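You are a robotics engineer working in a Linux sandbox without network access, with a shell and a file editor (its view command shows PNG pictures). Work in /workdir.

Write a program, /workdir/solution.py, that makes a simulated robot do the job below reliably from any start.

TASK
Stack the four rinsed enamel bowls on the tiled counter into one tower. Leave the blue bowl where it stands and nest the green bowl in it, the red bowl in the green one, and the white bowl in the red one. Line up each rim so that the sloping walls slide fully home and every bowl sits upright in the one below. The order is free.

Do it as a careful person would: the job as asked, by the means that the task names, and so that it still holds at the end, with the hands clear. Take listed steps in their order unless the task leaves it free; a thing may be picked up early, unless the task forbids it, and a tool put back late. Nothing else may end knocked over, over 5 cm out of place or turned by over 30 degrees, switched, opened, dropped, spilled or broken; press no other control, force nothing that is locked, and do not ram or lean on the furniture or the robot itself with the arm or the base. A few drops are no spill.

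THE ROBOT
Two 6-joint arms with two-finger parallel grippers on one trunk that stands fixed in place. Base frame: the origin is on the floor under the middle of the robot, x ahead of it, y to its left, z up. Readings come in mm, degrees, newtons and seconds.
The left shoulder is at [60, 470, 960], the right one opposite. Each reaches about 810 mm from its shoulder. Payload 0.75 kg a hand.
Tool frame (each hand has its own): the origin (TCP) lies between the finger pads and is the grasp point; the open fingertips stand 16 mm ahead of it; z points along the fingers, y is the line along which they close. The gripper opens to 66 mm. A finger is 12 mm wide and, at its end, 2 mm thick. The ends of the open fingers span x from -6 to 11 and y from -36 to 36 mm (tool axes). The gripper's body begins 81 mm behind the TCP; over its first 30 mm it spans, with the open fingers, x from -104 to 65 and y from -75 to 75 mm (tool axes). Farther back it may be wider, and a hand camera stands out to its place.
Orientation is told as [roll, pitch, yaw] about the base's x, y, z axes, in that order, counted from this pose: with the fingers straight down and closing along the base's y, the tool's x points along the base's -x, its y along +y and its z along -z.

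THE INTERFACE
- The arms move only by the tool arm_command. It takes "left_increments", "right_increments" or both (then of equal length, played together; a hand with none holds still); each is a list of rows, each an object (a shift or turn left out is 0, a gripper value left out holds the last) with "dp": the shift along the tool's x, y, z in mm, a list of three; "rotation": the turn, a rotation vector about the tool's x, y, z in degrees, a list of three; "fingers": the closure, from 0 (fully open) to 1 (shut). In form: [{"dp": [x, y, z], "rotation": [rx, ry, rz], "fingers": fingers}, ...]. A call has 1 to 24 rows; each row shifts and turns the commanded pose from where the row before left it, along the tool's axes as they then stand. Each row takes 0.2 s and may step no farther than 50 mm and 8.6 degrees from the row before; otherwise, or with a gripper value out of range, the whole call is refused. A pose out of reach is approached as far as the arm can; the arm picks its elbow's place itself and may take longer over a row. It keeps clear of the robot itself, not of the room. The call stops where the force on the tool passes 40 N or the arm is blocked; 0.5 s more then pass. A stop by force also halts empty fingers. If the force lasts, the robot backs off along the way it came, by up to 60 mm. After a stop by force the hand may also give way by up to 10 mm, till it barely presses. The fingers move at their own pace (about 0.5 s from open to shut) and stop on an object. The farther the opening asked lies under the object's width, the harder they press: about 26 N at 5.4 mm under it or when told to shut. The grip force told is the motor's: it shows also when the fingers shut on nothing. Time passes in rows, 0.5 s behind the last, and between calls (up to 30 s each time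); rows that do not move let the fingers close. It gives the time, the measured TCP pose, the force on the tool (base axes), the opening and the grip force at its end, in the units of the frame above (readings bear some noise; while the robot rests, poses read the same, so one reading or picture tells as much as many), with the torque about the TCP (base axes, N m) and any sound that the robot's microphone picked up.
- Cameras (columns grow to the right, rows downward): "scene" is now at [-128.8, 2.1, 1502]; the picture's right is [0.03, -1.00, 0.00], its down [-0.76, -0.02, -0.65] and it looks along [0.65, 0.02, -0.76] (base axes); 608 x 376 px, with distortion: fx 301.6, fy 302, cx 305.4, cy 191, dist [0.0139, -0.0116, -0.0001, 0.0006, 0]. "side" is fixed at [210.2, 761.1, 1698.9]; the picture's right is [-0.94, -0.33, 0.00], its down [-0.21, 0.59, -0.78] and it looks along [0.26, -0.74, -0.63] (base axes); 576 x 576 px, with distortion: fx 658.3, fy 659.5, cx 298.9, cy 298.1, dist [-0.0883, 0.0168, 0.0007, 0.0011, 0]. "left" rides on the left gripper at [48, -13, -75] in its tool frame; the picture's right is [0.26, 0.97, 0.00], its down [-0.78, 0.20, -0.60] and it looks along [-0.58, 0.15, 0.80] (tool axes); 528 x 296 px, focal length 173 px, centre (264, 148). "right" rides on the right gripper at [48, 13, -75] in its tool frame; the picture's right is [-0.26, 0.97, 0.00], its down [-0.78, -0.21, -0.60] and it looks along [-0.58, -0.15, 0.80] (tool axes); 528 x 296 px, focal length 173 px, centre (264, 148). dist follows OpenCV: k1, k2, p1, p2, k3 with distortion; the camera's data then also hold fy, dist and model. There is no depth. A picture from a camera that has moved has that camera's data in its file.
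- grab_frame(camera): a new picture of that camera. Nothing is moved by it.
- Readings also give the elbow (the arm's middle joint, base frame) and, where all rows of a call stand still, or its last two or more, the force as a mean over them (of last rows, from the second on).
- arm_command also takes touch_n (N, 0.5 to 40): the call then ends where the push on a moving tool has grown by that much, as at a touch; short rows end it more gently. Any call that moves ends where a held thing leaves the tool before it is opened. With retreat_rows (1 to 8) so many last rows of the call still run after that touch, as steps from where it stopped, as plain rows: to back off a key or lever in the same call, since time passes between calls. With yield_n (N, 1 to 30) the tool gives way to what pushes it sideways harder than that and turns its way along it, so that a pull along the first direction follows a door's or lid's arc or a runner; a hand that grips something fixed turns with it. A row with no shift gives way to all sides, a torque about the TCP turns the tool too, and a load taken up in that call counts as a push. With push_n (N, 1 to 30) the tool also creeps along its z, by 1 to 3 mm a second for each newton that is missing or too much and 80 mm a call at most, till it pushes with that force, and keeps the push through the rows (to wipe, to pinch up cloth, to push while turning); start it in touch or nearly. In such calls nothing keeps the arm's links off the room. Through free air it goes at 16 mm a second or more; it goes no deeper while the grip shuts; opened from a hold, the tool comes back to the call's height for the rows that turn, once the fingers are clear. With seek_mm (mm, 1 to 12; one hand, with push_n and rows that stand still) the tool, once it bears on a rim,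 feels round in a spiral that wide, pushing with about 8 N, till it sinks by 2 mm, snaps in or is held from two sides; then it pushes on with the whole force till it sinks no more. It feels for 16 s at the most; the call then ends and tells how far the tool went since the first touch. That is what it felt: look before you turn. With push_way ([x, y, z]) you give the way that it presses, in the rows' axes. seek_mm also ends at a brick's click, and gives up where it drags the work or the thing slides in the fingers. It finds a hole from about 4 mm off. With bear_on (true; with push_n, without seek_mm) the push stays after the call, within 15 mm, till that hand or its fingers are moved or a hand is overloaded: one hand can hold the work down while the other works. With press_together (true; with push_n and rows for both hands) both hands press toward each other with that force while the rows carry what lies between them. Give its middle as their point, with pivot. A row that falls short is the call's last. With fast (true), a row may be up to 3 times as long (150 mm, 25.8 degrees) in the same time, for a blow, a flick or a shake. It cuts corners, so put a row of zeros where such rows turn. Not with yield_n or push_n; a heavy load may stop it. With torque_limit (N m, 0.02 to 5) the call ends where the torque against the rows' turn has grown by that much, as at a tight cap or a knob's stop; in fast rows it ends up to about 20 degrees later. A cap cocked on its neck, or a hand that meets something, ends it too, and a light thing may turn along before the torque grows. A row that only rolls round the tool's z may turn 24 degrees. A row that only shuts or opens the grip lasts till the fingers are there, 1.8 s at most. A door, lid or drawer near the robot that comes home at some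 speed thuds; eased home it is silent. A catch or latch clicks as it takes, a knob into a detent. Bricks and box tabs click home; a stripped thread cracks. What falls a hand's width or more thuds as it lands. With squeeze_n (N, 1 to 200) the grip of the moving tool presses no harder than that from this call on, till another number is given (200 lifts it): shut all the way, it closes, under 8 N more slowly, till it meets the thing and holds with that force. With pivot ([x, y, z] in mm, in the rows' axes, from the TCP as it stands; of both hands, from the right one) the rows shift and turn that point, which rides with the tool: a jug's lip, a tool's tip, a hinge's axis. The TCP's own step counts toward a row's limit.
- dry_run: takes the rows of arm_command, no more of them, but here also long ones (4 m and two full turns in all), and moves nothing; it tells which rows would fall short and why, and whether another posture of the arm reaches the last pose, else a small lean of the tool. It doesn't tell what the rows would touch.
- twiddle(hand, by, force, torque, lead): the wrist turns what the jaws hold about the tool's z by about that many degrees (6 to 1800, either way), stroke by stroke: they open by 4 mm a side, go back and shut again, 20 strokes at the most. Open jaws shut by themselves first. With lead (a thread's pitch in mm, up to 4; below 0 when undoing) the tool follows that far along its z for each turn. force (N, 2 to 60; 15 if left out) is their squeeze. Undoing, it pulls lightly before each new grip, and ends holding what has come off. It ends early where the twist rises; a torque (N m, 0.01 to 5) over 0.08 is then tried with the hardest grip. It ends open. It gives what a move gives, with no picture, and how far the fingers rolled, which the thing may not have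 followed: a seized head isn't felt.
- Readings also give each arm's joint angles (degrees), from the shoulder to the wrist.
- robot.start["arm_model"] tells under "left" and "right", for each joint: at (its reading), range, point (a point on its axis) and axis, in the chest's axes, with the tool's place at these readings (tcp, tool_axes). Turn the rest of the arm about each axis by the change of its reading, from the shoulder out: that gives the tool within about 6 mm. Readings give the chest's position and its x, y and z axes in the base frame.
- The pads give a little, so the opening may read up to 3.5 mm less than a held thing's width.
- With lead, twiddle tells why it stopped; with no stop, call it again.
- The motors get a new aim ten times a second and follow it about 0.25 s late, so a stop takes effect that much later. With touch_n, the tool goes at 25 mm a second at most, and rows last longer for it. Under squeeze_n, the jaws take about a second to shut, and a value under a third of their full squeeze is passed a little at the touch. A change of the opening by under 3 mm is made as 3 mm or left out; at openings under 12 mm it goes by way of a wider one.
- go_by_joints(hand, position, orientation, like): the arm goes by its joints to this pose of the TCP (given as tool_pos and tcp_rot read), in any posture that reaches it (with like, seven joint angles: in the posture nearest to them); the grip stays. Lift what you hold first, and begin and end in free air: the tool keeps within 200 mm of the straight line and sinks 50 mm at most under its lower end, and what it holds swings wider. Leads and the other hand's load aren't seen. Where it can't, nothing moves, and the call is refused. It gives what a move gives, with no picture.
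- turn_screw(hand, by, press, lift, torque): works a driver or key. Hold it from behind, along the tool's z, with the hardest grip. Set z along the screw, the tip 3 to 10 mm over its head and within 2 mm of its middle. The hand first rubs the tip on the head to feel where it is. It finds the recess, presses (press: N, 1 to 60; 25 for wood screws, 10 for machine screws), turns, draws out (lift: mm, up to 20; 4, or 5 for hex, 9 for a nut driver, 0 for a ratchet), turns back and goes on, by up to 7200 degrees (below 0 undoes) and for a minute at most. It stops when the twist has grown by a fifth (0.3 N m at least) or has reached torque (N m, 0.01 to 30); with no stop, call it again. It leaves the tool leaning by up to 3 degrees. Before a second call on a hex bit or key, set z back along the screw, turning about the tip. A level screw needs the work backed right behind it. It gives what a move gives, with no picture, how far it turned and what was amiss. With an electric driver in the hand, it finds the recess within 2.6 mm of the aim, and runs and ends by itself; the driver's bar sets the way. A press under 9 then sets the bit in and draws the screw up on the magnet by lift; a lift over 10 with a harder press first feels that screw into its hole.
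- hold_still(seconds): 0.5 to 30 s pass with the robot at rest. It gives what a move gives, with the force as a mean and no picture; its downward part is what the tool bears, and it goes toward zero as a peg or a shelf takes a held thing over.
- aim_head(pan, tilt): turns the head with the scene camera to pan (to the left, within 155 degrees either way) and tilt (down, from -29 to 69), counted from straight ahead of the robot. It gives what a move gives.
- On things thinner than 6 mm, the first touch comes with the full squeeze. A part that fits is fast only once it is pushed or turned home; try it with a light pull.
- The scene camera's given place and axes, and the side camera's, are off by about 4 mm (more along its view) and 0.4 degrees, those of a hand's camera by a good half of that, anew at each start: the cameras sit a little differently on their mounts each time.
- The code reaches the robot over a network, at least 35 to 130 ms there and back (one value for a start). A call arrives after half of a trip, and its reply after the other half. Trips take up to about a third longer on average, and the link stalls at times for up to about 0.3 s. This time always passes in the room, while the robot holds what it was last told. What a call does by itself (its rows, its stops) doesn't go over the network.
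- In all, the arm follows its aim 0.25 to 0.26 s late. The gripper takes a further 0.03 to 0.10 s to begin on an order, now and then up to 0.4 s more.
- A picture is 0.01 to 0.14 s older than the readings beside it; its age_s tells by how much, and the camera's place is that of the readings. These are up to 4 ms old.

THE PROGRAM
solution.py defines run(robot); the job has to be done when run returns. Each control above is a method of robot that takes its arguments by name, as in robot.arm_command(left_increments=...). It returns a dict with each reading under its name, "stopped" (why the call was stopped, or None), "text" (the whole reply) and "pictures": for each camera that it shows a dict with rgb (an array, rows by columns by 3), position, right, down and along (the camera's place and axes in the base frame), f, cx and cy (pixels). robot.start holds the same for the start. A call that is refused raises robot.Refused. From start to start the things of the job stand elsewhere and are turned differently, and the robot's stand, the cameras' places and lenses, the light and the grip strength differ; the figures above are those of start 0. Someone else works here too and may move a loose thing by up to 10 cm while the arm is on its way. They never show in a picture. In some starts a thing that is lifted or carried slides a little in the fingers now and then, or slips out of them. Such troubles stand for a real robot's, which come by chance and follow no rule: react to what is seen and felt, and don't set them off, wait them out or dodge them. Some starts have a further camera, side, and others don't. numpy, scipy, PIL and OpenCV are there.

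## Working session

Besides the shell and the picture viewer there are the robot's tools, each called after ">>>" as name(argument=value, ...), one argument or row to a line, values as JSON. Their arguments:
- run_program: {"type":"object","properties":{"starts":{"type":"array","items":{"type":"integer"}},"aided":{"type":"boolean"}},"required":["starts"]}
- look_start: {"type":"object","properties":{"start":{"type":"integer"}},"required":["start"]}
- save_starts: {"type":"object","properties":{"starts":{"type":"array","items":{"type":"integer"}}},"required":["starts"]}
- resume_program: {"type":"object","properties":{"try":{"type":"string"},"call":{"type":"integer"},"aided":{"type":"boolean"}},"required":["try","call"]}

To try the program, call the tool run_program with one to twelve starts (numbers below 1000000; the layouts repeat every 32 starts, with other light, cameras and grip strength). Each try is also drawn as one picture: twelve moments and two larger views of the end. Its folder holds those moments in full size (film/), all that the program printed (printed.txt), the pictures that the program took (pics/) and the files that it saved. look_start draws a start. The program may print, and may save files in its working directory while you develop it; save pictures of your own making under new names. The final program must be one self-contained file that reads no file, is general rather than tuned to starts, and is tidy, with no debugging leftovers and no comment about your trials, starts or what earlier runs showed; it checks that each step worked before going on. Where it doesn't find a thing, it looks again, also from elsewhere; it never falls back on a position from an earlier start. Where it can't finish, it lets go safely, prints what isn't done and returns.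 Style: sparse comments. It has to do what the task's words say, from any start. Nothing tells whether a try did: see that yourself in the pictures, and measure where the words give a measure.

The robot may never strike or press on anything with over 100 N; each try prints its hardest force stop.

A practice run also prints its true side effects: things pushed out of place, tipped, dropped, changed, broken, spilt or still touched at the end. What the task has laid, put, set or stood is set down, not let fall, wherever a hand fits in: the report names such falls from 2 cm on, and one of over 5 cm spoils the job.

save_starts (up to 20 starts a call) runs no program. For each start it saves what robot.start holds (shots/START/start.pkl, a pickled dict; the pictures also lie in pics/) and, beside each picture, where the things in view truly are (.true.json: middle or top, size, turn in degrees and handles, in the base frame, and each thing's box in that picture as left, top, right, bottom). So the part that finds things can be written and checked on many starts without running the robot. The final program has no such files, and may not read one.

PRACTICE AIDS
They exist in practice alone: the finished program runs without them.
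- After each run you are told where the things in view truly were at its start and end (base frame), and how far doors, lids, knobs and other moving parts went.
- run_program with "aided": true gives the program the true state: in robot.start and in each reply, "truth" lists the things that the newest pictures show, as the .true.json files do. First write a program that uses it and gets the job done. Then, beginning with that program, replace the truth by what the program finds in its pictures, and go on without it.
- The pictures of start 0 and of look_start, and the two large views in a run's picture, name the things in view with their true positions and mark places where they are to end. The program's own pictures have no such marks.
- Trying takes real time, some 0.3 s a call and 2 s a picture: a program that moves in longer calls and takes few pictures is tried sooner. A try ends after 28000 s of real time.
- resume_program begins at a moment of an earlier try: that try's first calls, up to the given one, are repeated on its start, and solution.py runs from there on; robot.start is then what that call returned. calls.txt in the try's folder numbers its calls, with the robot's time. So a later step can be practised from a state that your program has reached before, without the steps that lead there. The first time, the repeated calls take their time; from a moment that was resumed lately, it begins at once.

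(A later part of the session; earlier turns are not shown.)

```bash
    if not C: return ''
    return 'TRUE ' + ' '.join('(%.0f,%.0f,%.0f t%d y%d)' % (*dbg_axis(t), t['tilt'], t['yaw'] % 40) for t in C if flat(dbg_axis(t) - dbg_axis(C[-1])) < 100)


def dbg_joints(hand):
    return 'd %.0f J %s' % (np.linalg.norm(hand.wrist(*hand.pose())), np.array(hand.state[hand.side + '_joint angles'][4:]))


def dbg_look(hand, colour, guess, rim):
    LOG[-1].update(colour=colour, guess=(guess.centre, guess.normal), skew=hand.skew, rim=rim and (rim.centre, rim.normal))
    if rim is None: return dbg('  look', len(LOG) - 1, colour, 'NONE')
    t = dbg_near(rim.centre); pos, rot = hand.pose()
    tip = pos + rot @ FINGERTIP - rim.centre
    dbg('  look', len(LOG) - 1, colour, 'vs guess', rim.centre - guess.centre, 'n', np.degrees(rim.normal[:2]), 'sup %.0f' % rim.support, 'tipdepth %.1f' % -(tip @ rim.normal), 'gap', hand.gap(),
        *(('| vs true', rim.centre - dbg_axis(t), 'tilt', t['tilt'], 'yaw', t['yaw'] % 40) if t else ()))


class Proxy:
    def __init__(s, r): s.r = r; s.start = r.start; s.Refused = r.Refused; s.last = r.start
    def __getattr__(s, name):
        def call(**k):
            out = getattr(s.r, name)(**k)
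            if name == 'grab_frame':
                TRUTH['t'] = out.get('truth') or []
                LOG.append(dict(cam=k['camera'], pic=out['pictures'][k['camera']], truth=TRUTH['t'], state={a: b for a, b in s.last.items() if a not in ('pictures', 'truth', 'text')}))
            else:
                s.last = out; TRUTH['clock'] = out.get('clock', TRUTH['clock'])
            return out
        return call


real_run = run


def run(robot):
    try:
        real_run(Proxy(robot))
    except Exception:
        dbg(traceback.format_exc()); print(traceback.format_exc())
    finally:
        open('notes.txt', 'w').write('\n'.join(LINES) + '\n')
        pickle.dump(LOG, open('log.pkl', 'wb'))
E
cat > dev/build.sh <<'E'
#!/bin/bash
cd /workdir
if [ "$1" = final ]; then cat dev/p0_head.py dev/p1_vision.py dev/p2_hand.py dev/p3_job.py | grep -v '# dbg$' > solution.py
else cat dev/p0_head.py dev/p1_vision.py dev/p2_hand.py dev/p3_job.py dev/p9_debug.py > solution.py; fi
cat dev/p0_head.py dev/p1_vision.py dev/p2_hand.py dev/p3_job.py dev/p9_debug.py > dev/sol.py
python -m py_compile solution.py
E
chmod +x dev/build.sh; dev/build.sh
cat > dev/t_survey.py <<'E'
import sys,time; sys.path.insert(0,'dev')
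from sol import *
from cs import truth
import ik
class Rb: pass
for s in range(24):
    d=pickle.load(open(f'shots/{s}/start.pkl','rb')); T=truth(s)
    t0=time.time(); v=View(d['pictures']['scene']); out=[]
    for c in ORDER:
        p,sc=v.find(c,np.array([540,-90,RIM_Z]),(240,570)); out.append('%s %s %.2f'%(c[0],np.round(p[:2]-T[c]),sc))
    r=Rb(); r.start=d; j=Job(r); j.front=v.counter_front(T['blue'][1])
    j.tower=np.r_[T['blue'],RIM_Z]; j.spots={c:np.r_[T[c],RIM_Z] for c in ORDER[1:]}
    print(s,' '.join(out),'front',j.front,'%.1fs'%(time.time()-t0))
    out=[]
    for c in ORDER[1:]:
        for k in range(2):
            h,rel=j.plan(c); goal=j.tower+PITCH*UP if rel is None else rel
            h.lean=lean_for(max(h.distance(j.spots[c]),h.distance(goal)))
            o=c[0]+h.side[0].upper()+' b%.0f'%h.lean
            for p,obs in ((j.spots[c],[j.tower,*j.others(c)]),(goal,j.others(c)+([] if rel is None else [j.tower]))):
                az=h.best_azimuth(p,obs); pose=h.grip_pose(Rim(p),az)
                o+=' [%.0f d%.0f %.0f %.0f]'%(h.sign*(az-bearing(p-h.shoulder)),np.linalg.norm(h.wrist(*pose)),*h.wrist_joints(*pose))
                assert abs(abs(ik.ik(h.side,*pose)[3])-abs(h.wrist_joints(*pose)[1]))<1 or h.wrist_joints(*pose)[1]>180
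            out.append(o+('' if rel is None else ' relay%s'%rel[:2]))
            if rel is None: break
            j.spots[c]=rel
        del j.spots[c]; j.tower=j.tower+PITCH*UP
    print('    ',' '.join(out))
E
python dev/t_survey.py
```

```text
0 b [11. -5.] 0.76 g [12. -5.] 0.92 r [13. -1.] 0.97 w [  5. -14.] 0.73 front 438.0 0.1s
     gR b41 [-35 d450 47 -89] [-25 d544 65 -90] rL b38 [-34 d426 46 -90] [-22 d541 68 -90] wR b41 [-38 d405 42 -89] [-20 d563 74 -89]
1 b [-6. -7.] 0.71 g [  4. -10.] 0.62 r [ 1. -8.] 0.67 w [  4. -12.] 0.93 front 430.0 0.1s
     gR b46 [-46 d372 33 -85] [-25 d570 68 -89] rL b35 [-31 d409 48 -89] [-28 d456 53 -89] relay[476.  90.] rR b48 [-29 d565 63 -90] [-24 d575 71 -90] wR b46 [-46 d329 33 -82] [-90 d585 51 168]
2 b [-5.  2.] 0.69 g [8. 1.] 0.57 r [4. 5.] 0.92 w [2. 3.] 0.95 front 434.0 0.1s
     gR b35 [-30 d428 50 -89] [-28 d466 53 -90] relay[480. -78.] gL b48 [-31 d554 59 -89] [-90 d592 48 168] rL b48 [-46 d365 33 -80] [-90 d596 52 170] wR b35 [-33 d365 45 -89] [-28 d466 53 -90] relay[480. -78.] wL b48 [-31 d554 59 -89] [-7 d643 98 -90]
3 b [-0. -1.] 0.72 g [4. 1.] 0.81 r [ 3. -1.] 0.97 w [4. 4.] 0.96 front 386.0 0.1s
     gR b46 [-46 d330 33 -83] [-26 d566 67 -90] rL b46 [-46 d356 33 -85] [-22 d578 73 -90] wR b46 [-46 d275 34 -82] [-90 d584 51 168]
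4 b [-2. -2.] 0.64 g [ 8. -0.] 0.66 r [11.  4.] 0.56 w [ 5. -1.] 0.94 front 384.0 0.1s
     gR b42 [-42 d377 37 -89] [-25 d552 66 -89] rL b42 [-38 d441 43 -89] [-23 d560 70 -90] wR b42 [-43 d355 36 -89] [-20 d571 75 -90]
5 b [-9. -2.] 0.70 g [ 2. -4.] 0.84 r [ 3. -1.] 0.95 w [-2. -5.] 0.83 front 428.0 0.1s
     gR b35 [-30 d423 49 -89] [-28 d462 53 -90] relay[474. -78.] gL b48 [-32 d549 58 -89] [-24 d582 71 -90] rL b48 [-39 d501 46 -89] [-90 d585 48 167] wR b35 [-32 d379 46 -89] [-28 d462 53 -90] relay[474. -78.] wL b48 [-32 d549 58 -89] [-90 d590 51 169]
6 b [-2.  2.] 0.71 g [8. 3.] 0.94 r [6. 3.] 0.93 w [3. 4.] 0.98 front 484.0 0.1s
     gR b42 [-90 d560 47 163] [-35 d466 48 -89] relay[ 530. -106.] gL b48 [-90 d617 58 173] [-90 d603 54 171] rL b48 [-46 d407 34 -85] [-8 d647 96 -89] wR b35 [-31 d415 48 -90] [-26 d487 56 -89] relay[ 530. -106.] wL b48 [-90 d617 58 173] [-7 d654 97 -89]
7 b [ 0. -1.] 0.72 g [ 4. -3.] 0.95 r [ 1. -0.] 0.96 w [ 5. -7.] 0.92 front 330.0 0.1s
     gR b39 [-39 d326 40 -89] [-24 d537 65 -89] rL b35 [-30 d432 50 -89] [-21 d530 67 -90] wR b39 [-39 d339 40 -89] [-20 d555 73 -89]
8 b [8. 3.] 0.82 g [12. -2.] 0.98 r [11.  6.] 0.98 w [ 7. -4.] 0.78 front 436.0 0.1s
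     gR b41 [-35 d466 48 -90] [-25 d546 65 -90] rL b35 [-29 d446 51 -89] [-21 d527 67 -89] wR b41 [-36 d445 45 -89] [-20 d566 74 -90]
9 b [-9.  1.] 0.71 g [1. 1.] 0.87 r [-3.  0.] 0.87 w [-0.  3.] 0.91 front 378.0 0.1s
     gR b41 [-43 d331 36 -90] [-25 d547 65 -90] rL b48 [-46 d329 33 -77] [-90 d597 52 170] wR b41 [-43 d329 36 -90] [-20 d566 74 -90]
10 b [4. 2.] 0.74 g [9. 3.] 0.92 r [5. 4.] 0.96 w [2. 1.] 0.66 front 334.0 0.1s
     gR b35 [-31 d406 48 -89] [-23 d515 63 -90] rL b36 [-32 d399 47 -89] [-21 d531 68 -89] wR b35 [-33 d357 45 -89] [-20 d531 70 -90]
11 b [18.  1.] 0.71 g [21. -4.] 0.95 r [20. -0.] 0.61 w [14. -6.] 0.77 front 446.0 0.1s
     gR b40 [-90 d535 44 160] [-25 d541 64 -90] rL b36 [-31 d440 49 -90] [-21 d535 68 -89] wR b40 [-35 d439 46 -89] [-20 d561 74 -89]
12 b [13. -1.] 0.60 g [1. 5.] 0.68 r [-7. -4.] 0.40 w [-6.  7.] 0.79 front 476.0 0.1s
     gR b47 [-44 d437 37 -89] [-25 d571 68 -89] rL b45 [-41 d444 41 -89] [-22 d574 73 -89] wR b47 [-46 d399 34 -87] [-90 d585 51 168]
13 b [32. 10.] 0.35 g [17.  4.] 0.69 r [14.  6.] 0.49 w [15.  5.] 0.55 front 444.0 0.1s
     gR b36 [-31 d424 49 -89] [-25 d517 60 -90] relay[490. -14.] gL b46 [-36 d508 50 -90] [-26 d567 67 -90] rL b46 [-45 d416 35 -89] [-22 d580 74 -90] wR b36 [-34 d374 45 -89] [-25 d517 60 -90] relay[490. -14.] wL b46 [-36 d508 50 -90] [-90 d584 51 168]
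14 b [-4.  0.] 0.63 g [ 8. -1.] 0.74 r [7. 1.] 0.68 w [1. 2.] 0.95 front 334.0 0.1s
     gR b45 [-89 d367 28 133] [-26 d560 66 -90] rL b35 [-31 d401 48 -89] [-25 d478 60 -90] wR b45 [-46 d231 38 -87] [-18 d586 80 -90]
15 b [-7.  3.] 0.56 g [0. 4.] 0.86 r [1. 5.] 0.87 w [-4.  6.] 0.96 front 330.0 0.1s
     gR b48 [-46 d311 33 -76] [-24 d581 71 -90] rL b36 [-36 d297 44 -89] [-21 d535 68 -89] wR b48 [-46 d255 36 -76] [-90 d589 51 169]
16 b [-6. -1.] 0.71 g [5. 2.] 0.91 r [ 1. -5.] 0.91 w [5. 4.] 0.99 front 384.0 0.1s
     gR b43 [-88 d483 35 156] [-25 d552 66 -89] rL b45 [-46 d295 33 -85] [-22 d573 73 -89] wR b43 [-45 d308 34 -90] [-20 d571 75 -90]
17 b [ 7. 17.] 0.47 g [5. 7.] 0.80 r [-250. -925.] 0.34 w [7. 6.] 0.87 front 432.0 0.1s
     gR b37 [-33 d420 47 -90] [-25 d521 60 -89] relay[486.  -2.] gL b48 [-41 d487 43 -90] [-90 d581 45 166] rL b48 [-46 d419 35 -86] [-90 d586 48 167] wR b37 [-35 d370 44 -89] [-25 d521 60 -89] relay[486.  -2.] wL b48 [-41 d487 43 -90] [-7 d633 98 -90]
18 b [-2. -7.] 0.45 g [ 8. -6.] 0.66 r [10. -7.] 0.61 w [  0. -12.] 0.52 front 436.0 0.1s
     gR b35 [-31 d408 48 -89] [-28 d455 53 -89] relay[482. -98.] gL b48 [-90 d582 44 165] [-90 d544 38 159] rL b42 [-39 d418 41 -89] [-23 d557 69 -90] wR b35 [-27 d478 55 -90] [-28 d455 53 -89] relay[482. -98.] wL b48 [-90 d582 44 165] [-29 d545 64 -90]
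19 b [21. -0.] 0.64 g [8. 1.] 0.91 r [-2. -3.] 0.94 w [10.  0.] 0.96 front 436.0 0.1s
     gR b48 [-45 d452 37 -89] [-90 d592 49 168] rL b35 [-28 d455 53 -89] [-29 d452 52 -90] relay[482. 102.] rR b48 [-23 d589 73 -90] [-90 d597 52 170] wR b48 [-46 d336 33 -78] [-7 d644 98 -90]
20 b [ 1. -6.] 0.68 g [11. -5.] 0.72 r [ 8. -6.] 0.94 w [11. -4.] 0.82 front 338.0 0.1s
     gR b46 [-46 d334 33 -83] [-26 d567 67 -90] rL b37 [-36 d335 43 -89] [-22 d535 67 -90] wR b46 [-46 d319 33 -82] [-90 d584 51 168]
21 b [7. 1.] 0.73 g [11. -1.] 0.91 r [8. 5.] 0.93 w [10.  1.] 0.91 front 338.0 0.1s
     gR b45 [-46 d322 33 -85] [-26 d562 66 -90] rL b36 [-35 d310 44 -89] [-21 d532 68 -89] wR b45 [-46 d305 33 -84] [-18 d588 80 -90]
22 b [0. 6.] 0.61 g [7. 4.] 0.92 r [5. 7.] 0.46 w [8. 1.] 0.79 front 482.0 0.1s
     gR b36 [-28 d479 54 -90] [-25 d516 60 -90] relay[528. -54.] gL b48 [-28 d571 64 -90] [-10 d637 93 -90] rL b48 [-46 d392 34 -83] [-8 d646 96 -89] wR b36 [-27 d487 56 -89] [-25 d516 60 -90] relay[528. -54.] wL b48 [-28 d571 64 -90] [-7 d653 97 -89]
23 b [ 6. -2.] 0.63 g [14. -2.] 0.96 r [13.  2.] 0.54 w [ 5. -3.] 0.98 front 440.0 0.1s
     gR b48 [-45 d450 37 -89] [-90 d589 48 168] rL b46 [-45 d417 35 -89] [-22 d579 74 -90] wR b48 [-46 d309 34 -76] [-90 d598 54 171]
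```

```bash
cd /workdir && ls && ls dev && cat dev/build.sh && cat dev/p0_head.py dev/p1_vision.py
```

```text
__pycache__
dev
m0.png
m1.png
m2.png
pics
runs
shots
solution.py
start0
summ.py
summ2.py
v.png
v2.png
base.py
build.sh
crops.py
cs.py
e1.py
e2.py
e3.py
e4.py
e5.py
e6.py
fr.py
ik.py
lg.py
mont.py
p0_head.py
p1_vision.py
p2_hand.py
p3_job.py
p9_debug.py
reach.py
show.py
sol.py
t_survey.py
vt.py
vt2.py
#!/bin/bash
cd /workdir
if [ "$1" = final ]; then cat dev/p0_head.py dev/p1_vision.py dev/p2_hand.py dev/p3_job.py | grep -v '# dbg$' > solution.py
else cat dev/p0_head.py dev/p1_vision.py dev/p2_hand.py dev/p3_job.py dev/p9_debug.py > solution.py; fi
cat dev/p0_head.py dev/p1_vision.py dev/p2_hand.py dev/p3_job.py dev/p9_debug.py > dev/sol.py
python -m py_compile solution.py
"""Nests the green, red and white bowls in the blue one.

The head camera finds the bowls. A leaning hand, its camera on top, pinches a bowl's wall and
measures rims from close by: where to grip, how the bowl hangs, and how deep it has sunk.
"""
import cv2
import numpy as np
from scipy.optimize import least_squares
from scipy.spatial.transform import Rotation

UP = np.array([0., 0., 1.])
ORDER = ('blue', 'green', 'red', 'white')

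COUNTER_Z = 920.
APRON = 100.            # height of the counter's tiled front
RIM_Z = COUNTER_Z + 61.
RIM_R = 75.
PROFILE = np.array([[RIM_R, 0.], [71., 15.], [67., 28.], [52., 46.], [32., 61.]])  # radius, depth
WALL = 13.              # the upper wall's slope from upright
FACET = 40.             # the wall has a flat every so many degrees; nested flats must line up
PITCH = 15.             # rim to rim when a bowl is fully home

GRIP_R = 68.8
GRIP_DEPTH = 14.
REACH = 570.            # shoulder to wrist
FAR = 722.              # shoulder to a level bowl in the hand
FINGERTIP = np.array([-3., 0., 16.])
FINGER = np.array([[-5, -1, 20], [10, -1, 20], [-5, 3, 20], [10, 3, 20], [-18, -1, -75],
                   [32, -1, -60], [32, -1, -42], [31, 26, -42], [25, 30, -75], [-18, 30, -75.]])
HAND_BALLS = np.array([[-80, 0, -114, 31], [3, 58, -92, 30], [3, -58, -92, 30], [0, 0, -160, 45],
                       [3, 22, 8, 9], [3, -22, 8, 9], [8, 34, -50, 24], [8, -34, -50, 24.]])


class Trouble(Exception):
    """A step didn't work."""


def unit(v):
    return v / np.linalg.norm(v)


def heading(degrees):
    a = np.radians(degrees)
    return np.stack([np.cos(a), np.sin(a), 0. * a], -1)


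def bearing(v):
    return np.degrees(np.arctan2(v[1], v[0]))


def flat(v):
    return np.hypot(v[..., 0], v[..., 1])


def wrap(a, period=360.):
    return (a + period / 2) % period - period / 2


def ramp(x, low, high):
    return np.clip((x - low) / (high - low), 0, 1)


def turn(degrees):
    return Rotation.from_rotvec(np.radians(degrees)).as_matrix()


def turn_of(matrix):
    return np.degrees(Rotation.from_matrix(matrix).as_rotvec())


def angle(a, b):
    return np.degrees(np.arctan2(np.linalg.norm(np.cross(a, b)), a @ b))


def swing(a, b):
    """The shortest turn that takes direction a to b."""
    axis = np.cross(a, b)
    return turn(axis / (np.linalg.norm(axis) + 1e-12) * angle(a, b))


class Rim:
    def __init__(self, centre, normal=UP):
        self.centre, self.normal = np.array(centre, float), np.array(normal, float)

    def ring(self, angles, radius=RIM_R, depth=0.):
        return self.centre - depth * self.normal + radius * heading(angles) @ swing(UP, self.normal).T


class View:
    """One picture, with how well each pixel matches each colour."""

    def __init__(self, picture, fingers=()):
        self.cam = picture
        self.eye = np.array(picture['position'], float)
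        self.axes = np.array([picture[k] for k in ('right', 'down', 'along')], float)
        self.rgb = cv2.GaussianBlur(np.asarray(picture['rgb'], np.float32), (0, 0), 0.7)
        log = np.log(self.rgb + 8)
        r, b = log[..., 0] - log[..., 1], log[..., 2] - log[..., 1]
        light = self.rgb[..., 1]
        tiles = (r > -0.05) & (r < 0.35) & (b < -0.35) & (light > 60)
        level = 150.
        if tiles.mean() > 0.03:     # the yellow tiles tell the colour cast
            r = r - (np.median(r[tiles]) - 0.13)
            b = b - np.clip(np.median(b[tiles]) + 0.6, -0.12, 0.12)
            level = np.median(light[tiles])
        plain = ramp(r, -0.15, -0.05) * ramp(r, 0.42, 0.3)
        self.maps = {
            'red': ramp(r, 0.45, 0.8) * ramp(b, 0.25, 0.1),
            'green': ramp(r, -0.03, -0.22) * ramp(b, 0.2, 0.05),
            'blue': ramp(b - r, 0.1, 0.45) * ramp(b, 0., 0.15),
            'white': plain * ramp(b, -0.48, -0.28) * ramp(light / level, 0.4, 0.6),
            'tile': plain * ramp(b, -0.25, -0.4) * ramp(light / level, 0.2, 0.35)}
        hidden = self.shadow(fingers, 9)
        tinted = self.maps['red'] + self.maps['green'] + self.maps['blue'] > 0.4
        hidden[tinted | (light > 0.62 * level)] = 0
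        hidden = cv2.morphologyEx(hidden, cv2.MORPH_OPEN, np.ones((5, 5), np.uint8))
        hidden = cv2.morphologyEx(hidden, cv2.MORPH_CLOSE, np.ones((9, 9), np.uint8))
        self.clear = 1 - hidden.astype(np.float32)

    def shadow(self, solids, grow):
        mask = np.zeros(self.rgb.shape[:2], np.uint8)
        for points in solids:
            cv2.fillConvexPoly(mask, cv2.convexHull(self.project(points).astype(np.int32)), 1)
        return cv2.dilate(mask, np.ones((grow, grow), np.uint8))

    def project(self, points):
        c = self.cam
        d = (points - self.eye) @ self.axes.T
        x, y = (d[..., i] / np.maximum(d[..., 2], 5.) for i in (0, 1))
        if c.get('dist') is not None:
            k1, k2, p1, p2, k3 = c['dist']
            q = np.minimum(x * x + y * y, 2.5)
            s = 1 + q * (k1 + q * (k2 + q * k3))
            x, y = (x * s + 2 * p1 * x * y + p2 * (q + 2 * x * x),
                    y * s + 2 * p2 * x * y + p1 * (q + 2 * y * y))
        return np.stack([c['cx'] + c['f'] * x, c['cy'] + c.get('fy', c['f']) * y], -1)

    @staticmethod
    def sample(image, pixels):
        return cv2.remap(image, pixels.astype(np.float32), None, cv2.INTER_LINEAR)

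    def match(self, colour, centres, depth):
        """For each rim centre: the colour's share inside a bowl's outline less that outside."""
        spokes = heading(np.arange(0, 360, 12.))
        toward = self.eye - centres
        slant = (toward @ spokes.T) / toward[:, 2:]

        def outline(depth, margin):
            profile = PROFILE[PROFILE[:, 1] <= depth]
            widest = profile[(profile[:, 0] + slant[..., None] * profile[:, 1]).argmax(-1)]
            return centres[:, None] + (widest[..., :1] + margin) * spokes - widest[..., 1:] * UP

        inside = np.hstack([outline(min(depth, 30), -8), centres[:, None] + 42 * spokes[::2]])
        score, seen = 0., 1.
        for points, sign in ((inside, 1), (outline(depth, 9), -1)):
            pixels = self.project(points)
            weight = self.sample(self.clear, pixels)
            hits = (self.sample(self.maps[colour], pixels) * weight).sum(1)
            score = score + sign * hits / (weight.sum(1) + 1e-6)
            seen = np.minimum(seen, weight.mean(1))
        return score * ramp(seen, 0.08, 0.3)

    def find(self, colour, near, span, depth=61.):
        """The best matching rim centre within span of near and at its height, and its score."""
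        span = np.broadcast_to(span, 2)
        for half, step in ((span, max(6., span.max() / 50)), ((12, 12), 2.)):
            grid = np.meshgrid(*(np.arange(-h, h + 1, step) for h in half), [0.])
            centres = near + np.stack(grid, -1).reshape(-1, 3)
            scores = self.match(colour, centres, depth)
            near = centres[scores > scores.max() - 0.01]
            near = near[flat(near - centres[scores.argmax()]) < 25].mean(0)
        return near, scores.max()

    def rim_edges(self, colour, rim, span):
        """Where the colour ends, sought across the part of the rim that outlines the bowl."""
        angles = np.arange(0, 360, 3.)
        points = rim.ring(angles)
        outward = (points - rim.centre) / RIM_R - np.tan(np.radians(WALL + 6)) * rim.normal
        angles = angles[((self.eye - points) * outward).sum(1) < 0]
        if len(angles) < 2:
            return [], None, None
        at = self.project(rim.ring(angles))
        along = self.project(rim.ring(angles + 1)) - at
        out = np.c_[along[:, 1], -along[:, 0]] / (flat(along)[:, None] + 1e-9)
        out *= np.sign(((at - at.mean(0)) * out).sum())
        steps = np.arange(-span - 4, span + 4.1, 0.5)
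        pixels = at[:, None] + steps[:, None] * out[:, None]
        kernel = np.r_[np.full(6, 1 / 6), 0, np.full(6, -1 / 6)][None]
        drop = cv2.filter2D(self.sample(self.maps[colour], pixels), -1, kernel)
        drop *= cv2.erode(self.sample(self.clear, pixels), np.ones((1, 13), np.uint8)) > 0.99
        drop[:, :8] = drop[:, -8:] = 0
        best = (drop * (1 - 0.25 * (steps / span) ** 2)).argmax(1)
        rows = np.arange(len(best))
        slope = np.abs(np.gradient(np.sqrt(self.sample(self.rgb, pixels)), axis=1)).sum(2) ** 2
        window = np.clip(best[:, None] + np.arange(-4, 5), 0, len(steps) - 1)
        weight = slope[rows[:, None], window] + 1e-9
        shift = (weight * steps[window]).sum(1) / weight.sum(1)
        good = drop[rows, best] > 0.25
        return angles[good], (at + shift[:, None] * out)[good], out[good]

    def refine(self, colour, start, spans):
        """Fits a rim's place and tilt to the edges near start; gives it and its support."""
        frame = swing(UP, start.normal)

        def rim_at(x):
            return Rim(start.centre + x[:3], unit(frame @ [x[3], x[4], 1.]))

        def misses(x):
            return ((self.project(rim_at(x).ring(angles)) - edges) * out).sum(1)

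        x = np.zeros(5)
        for span in spans:
            angles, edges, out = self.rim_edges(colour, rim_at(x), span)
            if len(angles) < 20:
                return None, 0.
            x = least_squares(lambda x: np.r_[misses(x), x[:3] / 25, x[3:] / 0.1], x,
                              loss='cauchy', f_scale=max(span / 6, 0.8),
                              x_scale=[1, 1, 1, .01, .01], max_nfev=10).x
        miss = misses(x)
        agreed = angles[np.abs(miss) < 1.5]
        if len(agreed) < 20 or np.diff(np.r_[agreed, agreed[0] + 360]).max() > 200:
            return None, 0.
        rim = rim_at(x)
        rim.dbg = (angles, edges, miss)  # dbg
        return rim, np.exp(-miss ** 2).sum()

    def measure(self, colour, guess, span):
        """The rim of that colour within span of the guess, or None."""
        starts = [guess]
        for rise in (0., -12., 12.):
            centre, score = self.find(colour, guess.centre + rise * UP, span)
            if score > 0.35:
                starts.append(Rim(centre, guess.normal))
        rim, support = max((self.refine(colour, start, (24, 14, 8, 4, 3)) for start in starts),
                           key=lambda fit: fit[1])
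        if rim is not None:
            rim, support = max((rim, support), self.refine(colour, rim, (10, 6, 3)),
                               key=lambda fit: fit[1])
            rim.support = support  # dbg
        if support < 22 or self.match(colour, rim.centre[None], 61.)[0] < 0.3:
            return None
        return rim

    def counter_front(self, y):
        """The x of the counter's front, by where the lower edge of its tiles shows."""
        ys, xs = np.meshgrid(y + np.arange(-150, 151, 10.), np.arange(200, 700, 2.))
        points = np.stack([xs, ys, np.full_like(xs, COUNTER_Z - APRON)], -1)
        tiled = self.sample(self.maps['tile'], self.project(points)).mean(1) > 0.5
        solid = np.convolve(tiled, np.ones(10), 'valid') == 10
        return xs[solid.argmax(), 0] if solid.any() else None
```

```bash
cd /workdir && cat dev/p2_hand.py
```

```text
class Hand:
    """One arm. A pose is (position, rotation matrix), with the wrist's known skew taken out."""

    def __init__(self, robot, side):
        self.robot, self.side, self.state = robot, side, robot.start
        self.sign = 1 if side == 'right' else -1
        self.shoulder = np.array([60., -470. * self.sign, 960.])
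        self.reach = REACH
        self.skew = np.eye(3)   # from the true orientation to the one that the motors tell
        self.aim = self.told()
        self.lean = 35.
        self.load = None        # the held bowl's rim, in the tool frame
        self.parked = False

    def told(self):
        rot = Rotation.from_euler('xyz', self.state[self.side + '_tcp_rot'], degrees=True)
        return np.array(self.state[self.side + '_tool_pos']), rot.as_matrix() * [-1, 1, -1]

    def pose(self):
        pos, rot = self.told()
        return pos, self.skew.T @ rot

    def gap(self):
        return self.state[self.side + '_finger_gap']

    def distance(self, point):
        return flat(point - self.shoulder)

    def wrist(self, pos, rot):
        return pos - 200 * self.skew @ rot[:, 2] - self.shoulder

    def wrist_joints(self, pos, rot):
        """The wrist's bend, and its roll counted the way that turns the camera on top."""
        wrist, rot = self.wrist(pos, rot), self.skew @ rot
        length = np.linalg.norm(wrist)
        slope = np.arcsin(wrist[2] / length) - np.arccos(min((length - 3500 / length) / 600, 1))
        forearm = np.cos(slope) * heading(bearing(wrist)) + np.sin(slope) * UP
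        hinge = rot.T @ np.cross(forearm, rot[:, 2])
        roll = np.degrees(np.arctan2(-self.sign * hinge[0], hinge[1]))
        return angle(forearm, rot[:, 2]), (roll + 90) % 360 - 90

    def drawn_in(self, pos, rot):
        wrist = self.wrist(pos, rot)
        excess = flat(wrist) - np.sqrt(max(self.reach ** 2 - wrist[2] ** 2, 0))
        return pos - max(excess, 0) * heading(bearing(wrist)), rot

    def send(self, rows):
        self.parked = False
        for i in range(0, len(rows), 24):
            self.state = self.robot.arm_command(**{self.side + '_increments': rows[i:i + 24]})
            if self.state['stopped']:
                self.aim = self.told()
                if np.linalg.norm(self.wrist(*self.pose())) > self.reach - 15:
                    self.reach = max(self.reach - 8, REACH - 24)   # near full stretch, friction reads as force
                raise Trouble(self.state['stopped'])

    def move(self, *poses, step=40., degrees=7.):
        rows = []
        for pose in poses:
            pos, rot = self.aim[0], self.skew.T @ self.aim[1]
            goal = self.drawn_in(*pose)
            shift, spin = goal[0] - pos, turn_of(goal[1] @ rot.T)
            count = int(max(np.linalg.norm(shift) / step, np.linalg.norm(spin) / degrees)) + 1
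            for part in np.arange(1, count + 1) / count:
                to_pos, to_rot = self.drawn_in(pos + part * shift, turn(part * spin) @ rot)
                at_pos, at_rot = self.aim
                dp = at_rot.T @ (to_pos - at_pos)
                dp *= min(1, 49 / (np.linalg.norm(dp) + 1e-9))
                self.aim = at_pos + at_rot @ dp, self.skew @ to_rot
                rows.append({'dp': dp.tolist(), 'rotation': turn_of(at_rot.T @ self.aim[1]).tolist()})
        self.send(rows)

    def settle(self, pos, rot):
        """Makes up for the joints' lag, as far as the readings tell it."""
        for _ in range(4):
            at_pos, at_rot = self.pose()
            miss = pos - at_pos
            if flat(miss) < 2.5 and miss[2] > -1.2 and np.linalg.norm(turn_of(rot @ at_rot.T)) < 2:
                return
            self.move((self.aim[0] + miss, rot @ at_rot.T @ self.skew.T @ self.aim[1]), step=12)

    def fingers(self, gap):
        self.send([{'fingers': 1 - gap / 66}, {}])

    def view(self):
        picture = dict(self.robot.grab_frame(camera=self.side)['pictures'][self.side])
        pos, rot = self.pose()
        picture['position'] = pos + self.skew.T @ (picture['position'] - pos)
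        for name in ('right', 'down', 'along'):
            picture[name] = self.skew.T @ picture[name]
        finger = FINGER + [0, self.gap() / 2, 0]
        return View(picture, [pos + finger * [1, k, 1] @ rot.T for k in (1, -1)])

    def look(self, colour, guess, span, level):
        """Measures a rim. One known to be level also tells how the wrist is skewed."""
        rim = self.view().measure(colour, guess, span)
        dbg_look(self, colour, guess, rim)  # dbg
        if rim is None or angle(rim.normal, UP) > (12 if level else 30):
            raise Trouble(f'the {colour} bowl is not seen where it was')
        if not level:
            return rim
        pos, skew = self.pose()[0], swing(UP, rim.normal)
        self.skew = self.skew @ skew
        return Rim(pos + skew.T @ (rim.centre - pos))

    def grip_pose(self, rim, azimuth, depth=GRIP_DEPTH):
        """The fingers astride the wall, leaning along it; azimuth points from them to the middle."""
        inward, wall = heading(azimuth), np.radians(WALL)
        down = np.sin(wall) * inward - np.cos(wall) * UP
        across = self.sign * (np.cos(wall) * inward + np.sin(wall) * UP)
        ahead = np.cross(across, down)
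        rot = np.c_[ahead, across, down] @ turn([0, self.lean, 0])
        pos = -GRIP_R * inward + depth / np.cos(wall) * down + 5 * ahead - rot @ FINGERTIP
        tilt = swing(UP, rim.normal)
        return rim.centre + tilt @ pos, tilt @ rot

    def carry_pose(self, centre, azimuth, most_tilt=14):
        """The held bowl at centre: level, or tipped toward the shoulder as far as reach demands."""
        rot = self.grip_pose(Rim(centre), azimuth)[1]
        rot = swing(rot @ self.load.normal, UP) @ rot
        axis = heading(bearing(centre - self.shoulder) - 90)
        for tilt in np.arange(0, most_tilt + 0.1, 0.5):
            pose = centre - turn(tilt * axis) @ rot @ self.load.centre, turn(tilt * axis) @ rot
            if np.linalg.norm(self.wrist(*pose)) <= self.reach:
                break
        return pose

    def best_azimuth(self, centre, obstacles, facet=None, strict=4.):
        """Where round the rim the hand has reach, room and a sound wrist, at a flat if known."""
        def cost(azimuth):
            pos, rot = self.grip_pose(Rim(centre), azimuth)
            bend, roll = self.wrist_joints(pos, rot)
            balls = pos + HAND_BALLS[:, :3] @ rot.T
            room = min([(np.hypot(np.maximum(flat(balls - top) - RIM_R, 0),
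                                  np.maximum(balls[:, 2] - top[2], 0)) - HAND_BALLS[:, 3]).min()
                        for top in obstacles], default=99.)
            return (max(np.linalg.norm(self.wrist(pos, rot)) - self.reach + 6, 0) / 3
                    + max(roll - 156, 0) ** 2 / 12 + max(28 - bend, 0) / 2 + max(22 - room, 0) / 2
                    + max(balls[0, 0] - centre[0], 0) / 4
                    + abs(self.sign * (azimuth - facing) + 46) / 25
                    + (0 if facet is None else (wrap(azimuth - facet, FACET) / strict) ** 2))

        facing = bearing(centre - self.shoulder)
        return min(facing + self.sign * np.arange(-90, 41.), key=cost)

    def check_load(self, colour):
        """Measures how the bowl hangs in the fingers, and gives its rim."""
        if self.gap() < 1.5:
            raise Trouble(f'the {colour} bowl slipped out')
        pos, rot = self.pose()
        guess = Rim(pos + rot @ self.load.centre, rot @ self.load.normal)
        rim = self.view().measure(colour, guess, 25)
        dbg_look(self, colour, guess, rim)  # dbg
        if rim is None or np.linalg.norm(rim.centre - guess.centre) > 45:
            return guess
        self.load = Rim(rot.T @ (rim.centre - pos), rot.T @ rim.normal)
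        return rim

    def withdraw(self, rise):
        """Rises along the wall that the fingers straddle."""
        pos, rot = self.pose()
        self.move((pos + rise * unit(UP - rot[2, 1] * rot[:, 1]), rot), step=15)

    def let_go(self):
        pos, rot = self.pose()
        self.move((pos + UP, rot))      # stop pressing first
        self.load = None
        self.fingers(24)
        self.withdraw(55)
        self.fingers(40)

    def park(self):
        if not self.parked:
            self.skew, lean, self.lean = np.eye(3), self.lean, 20.
            pose = self.grip_pose(Rim([340, -540 * self.sign, 1150]), 0)
            self.lean = lean
            self.move(pose)
            self.parked = True
```

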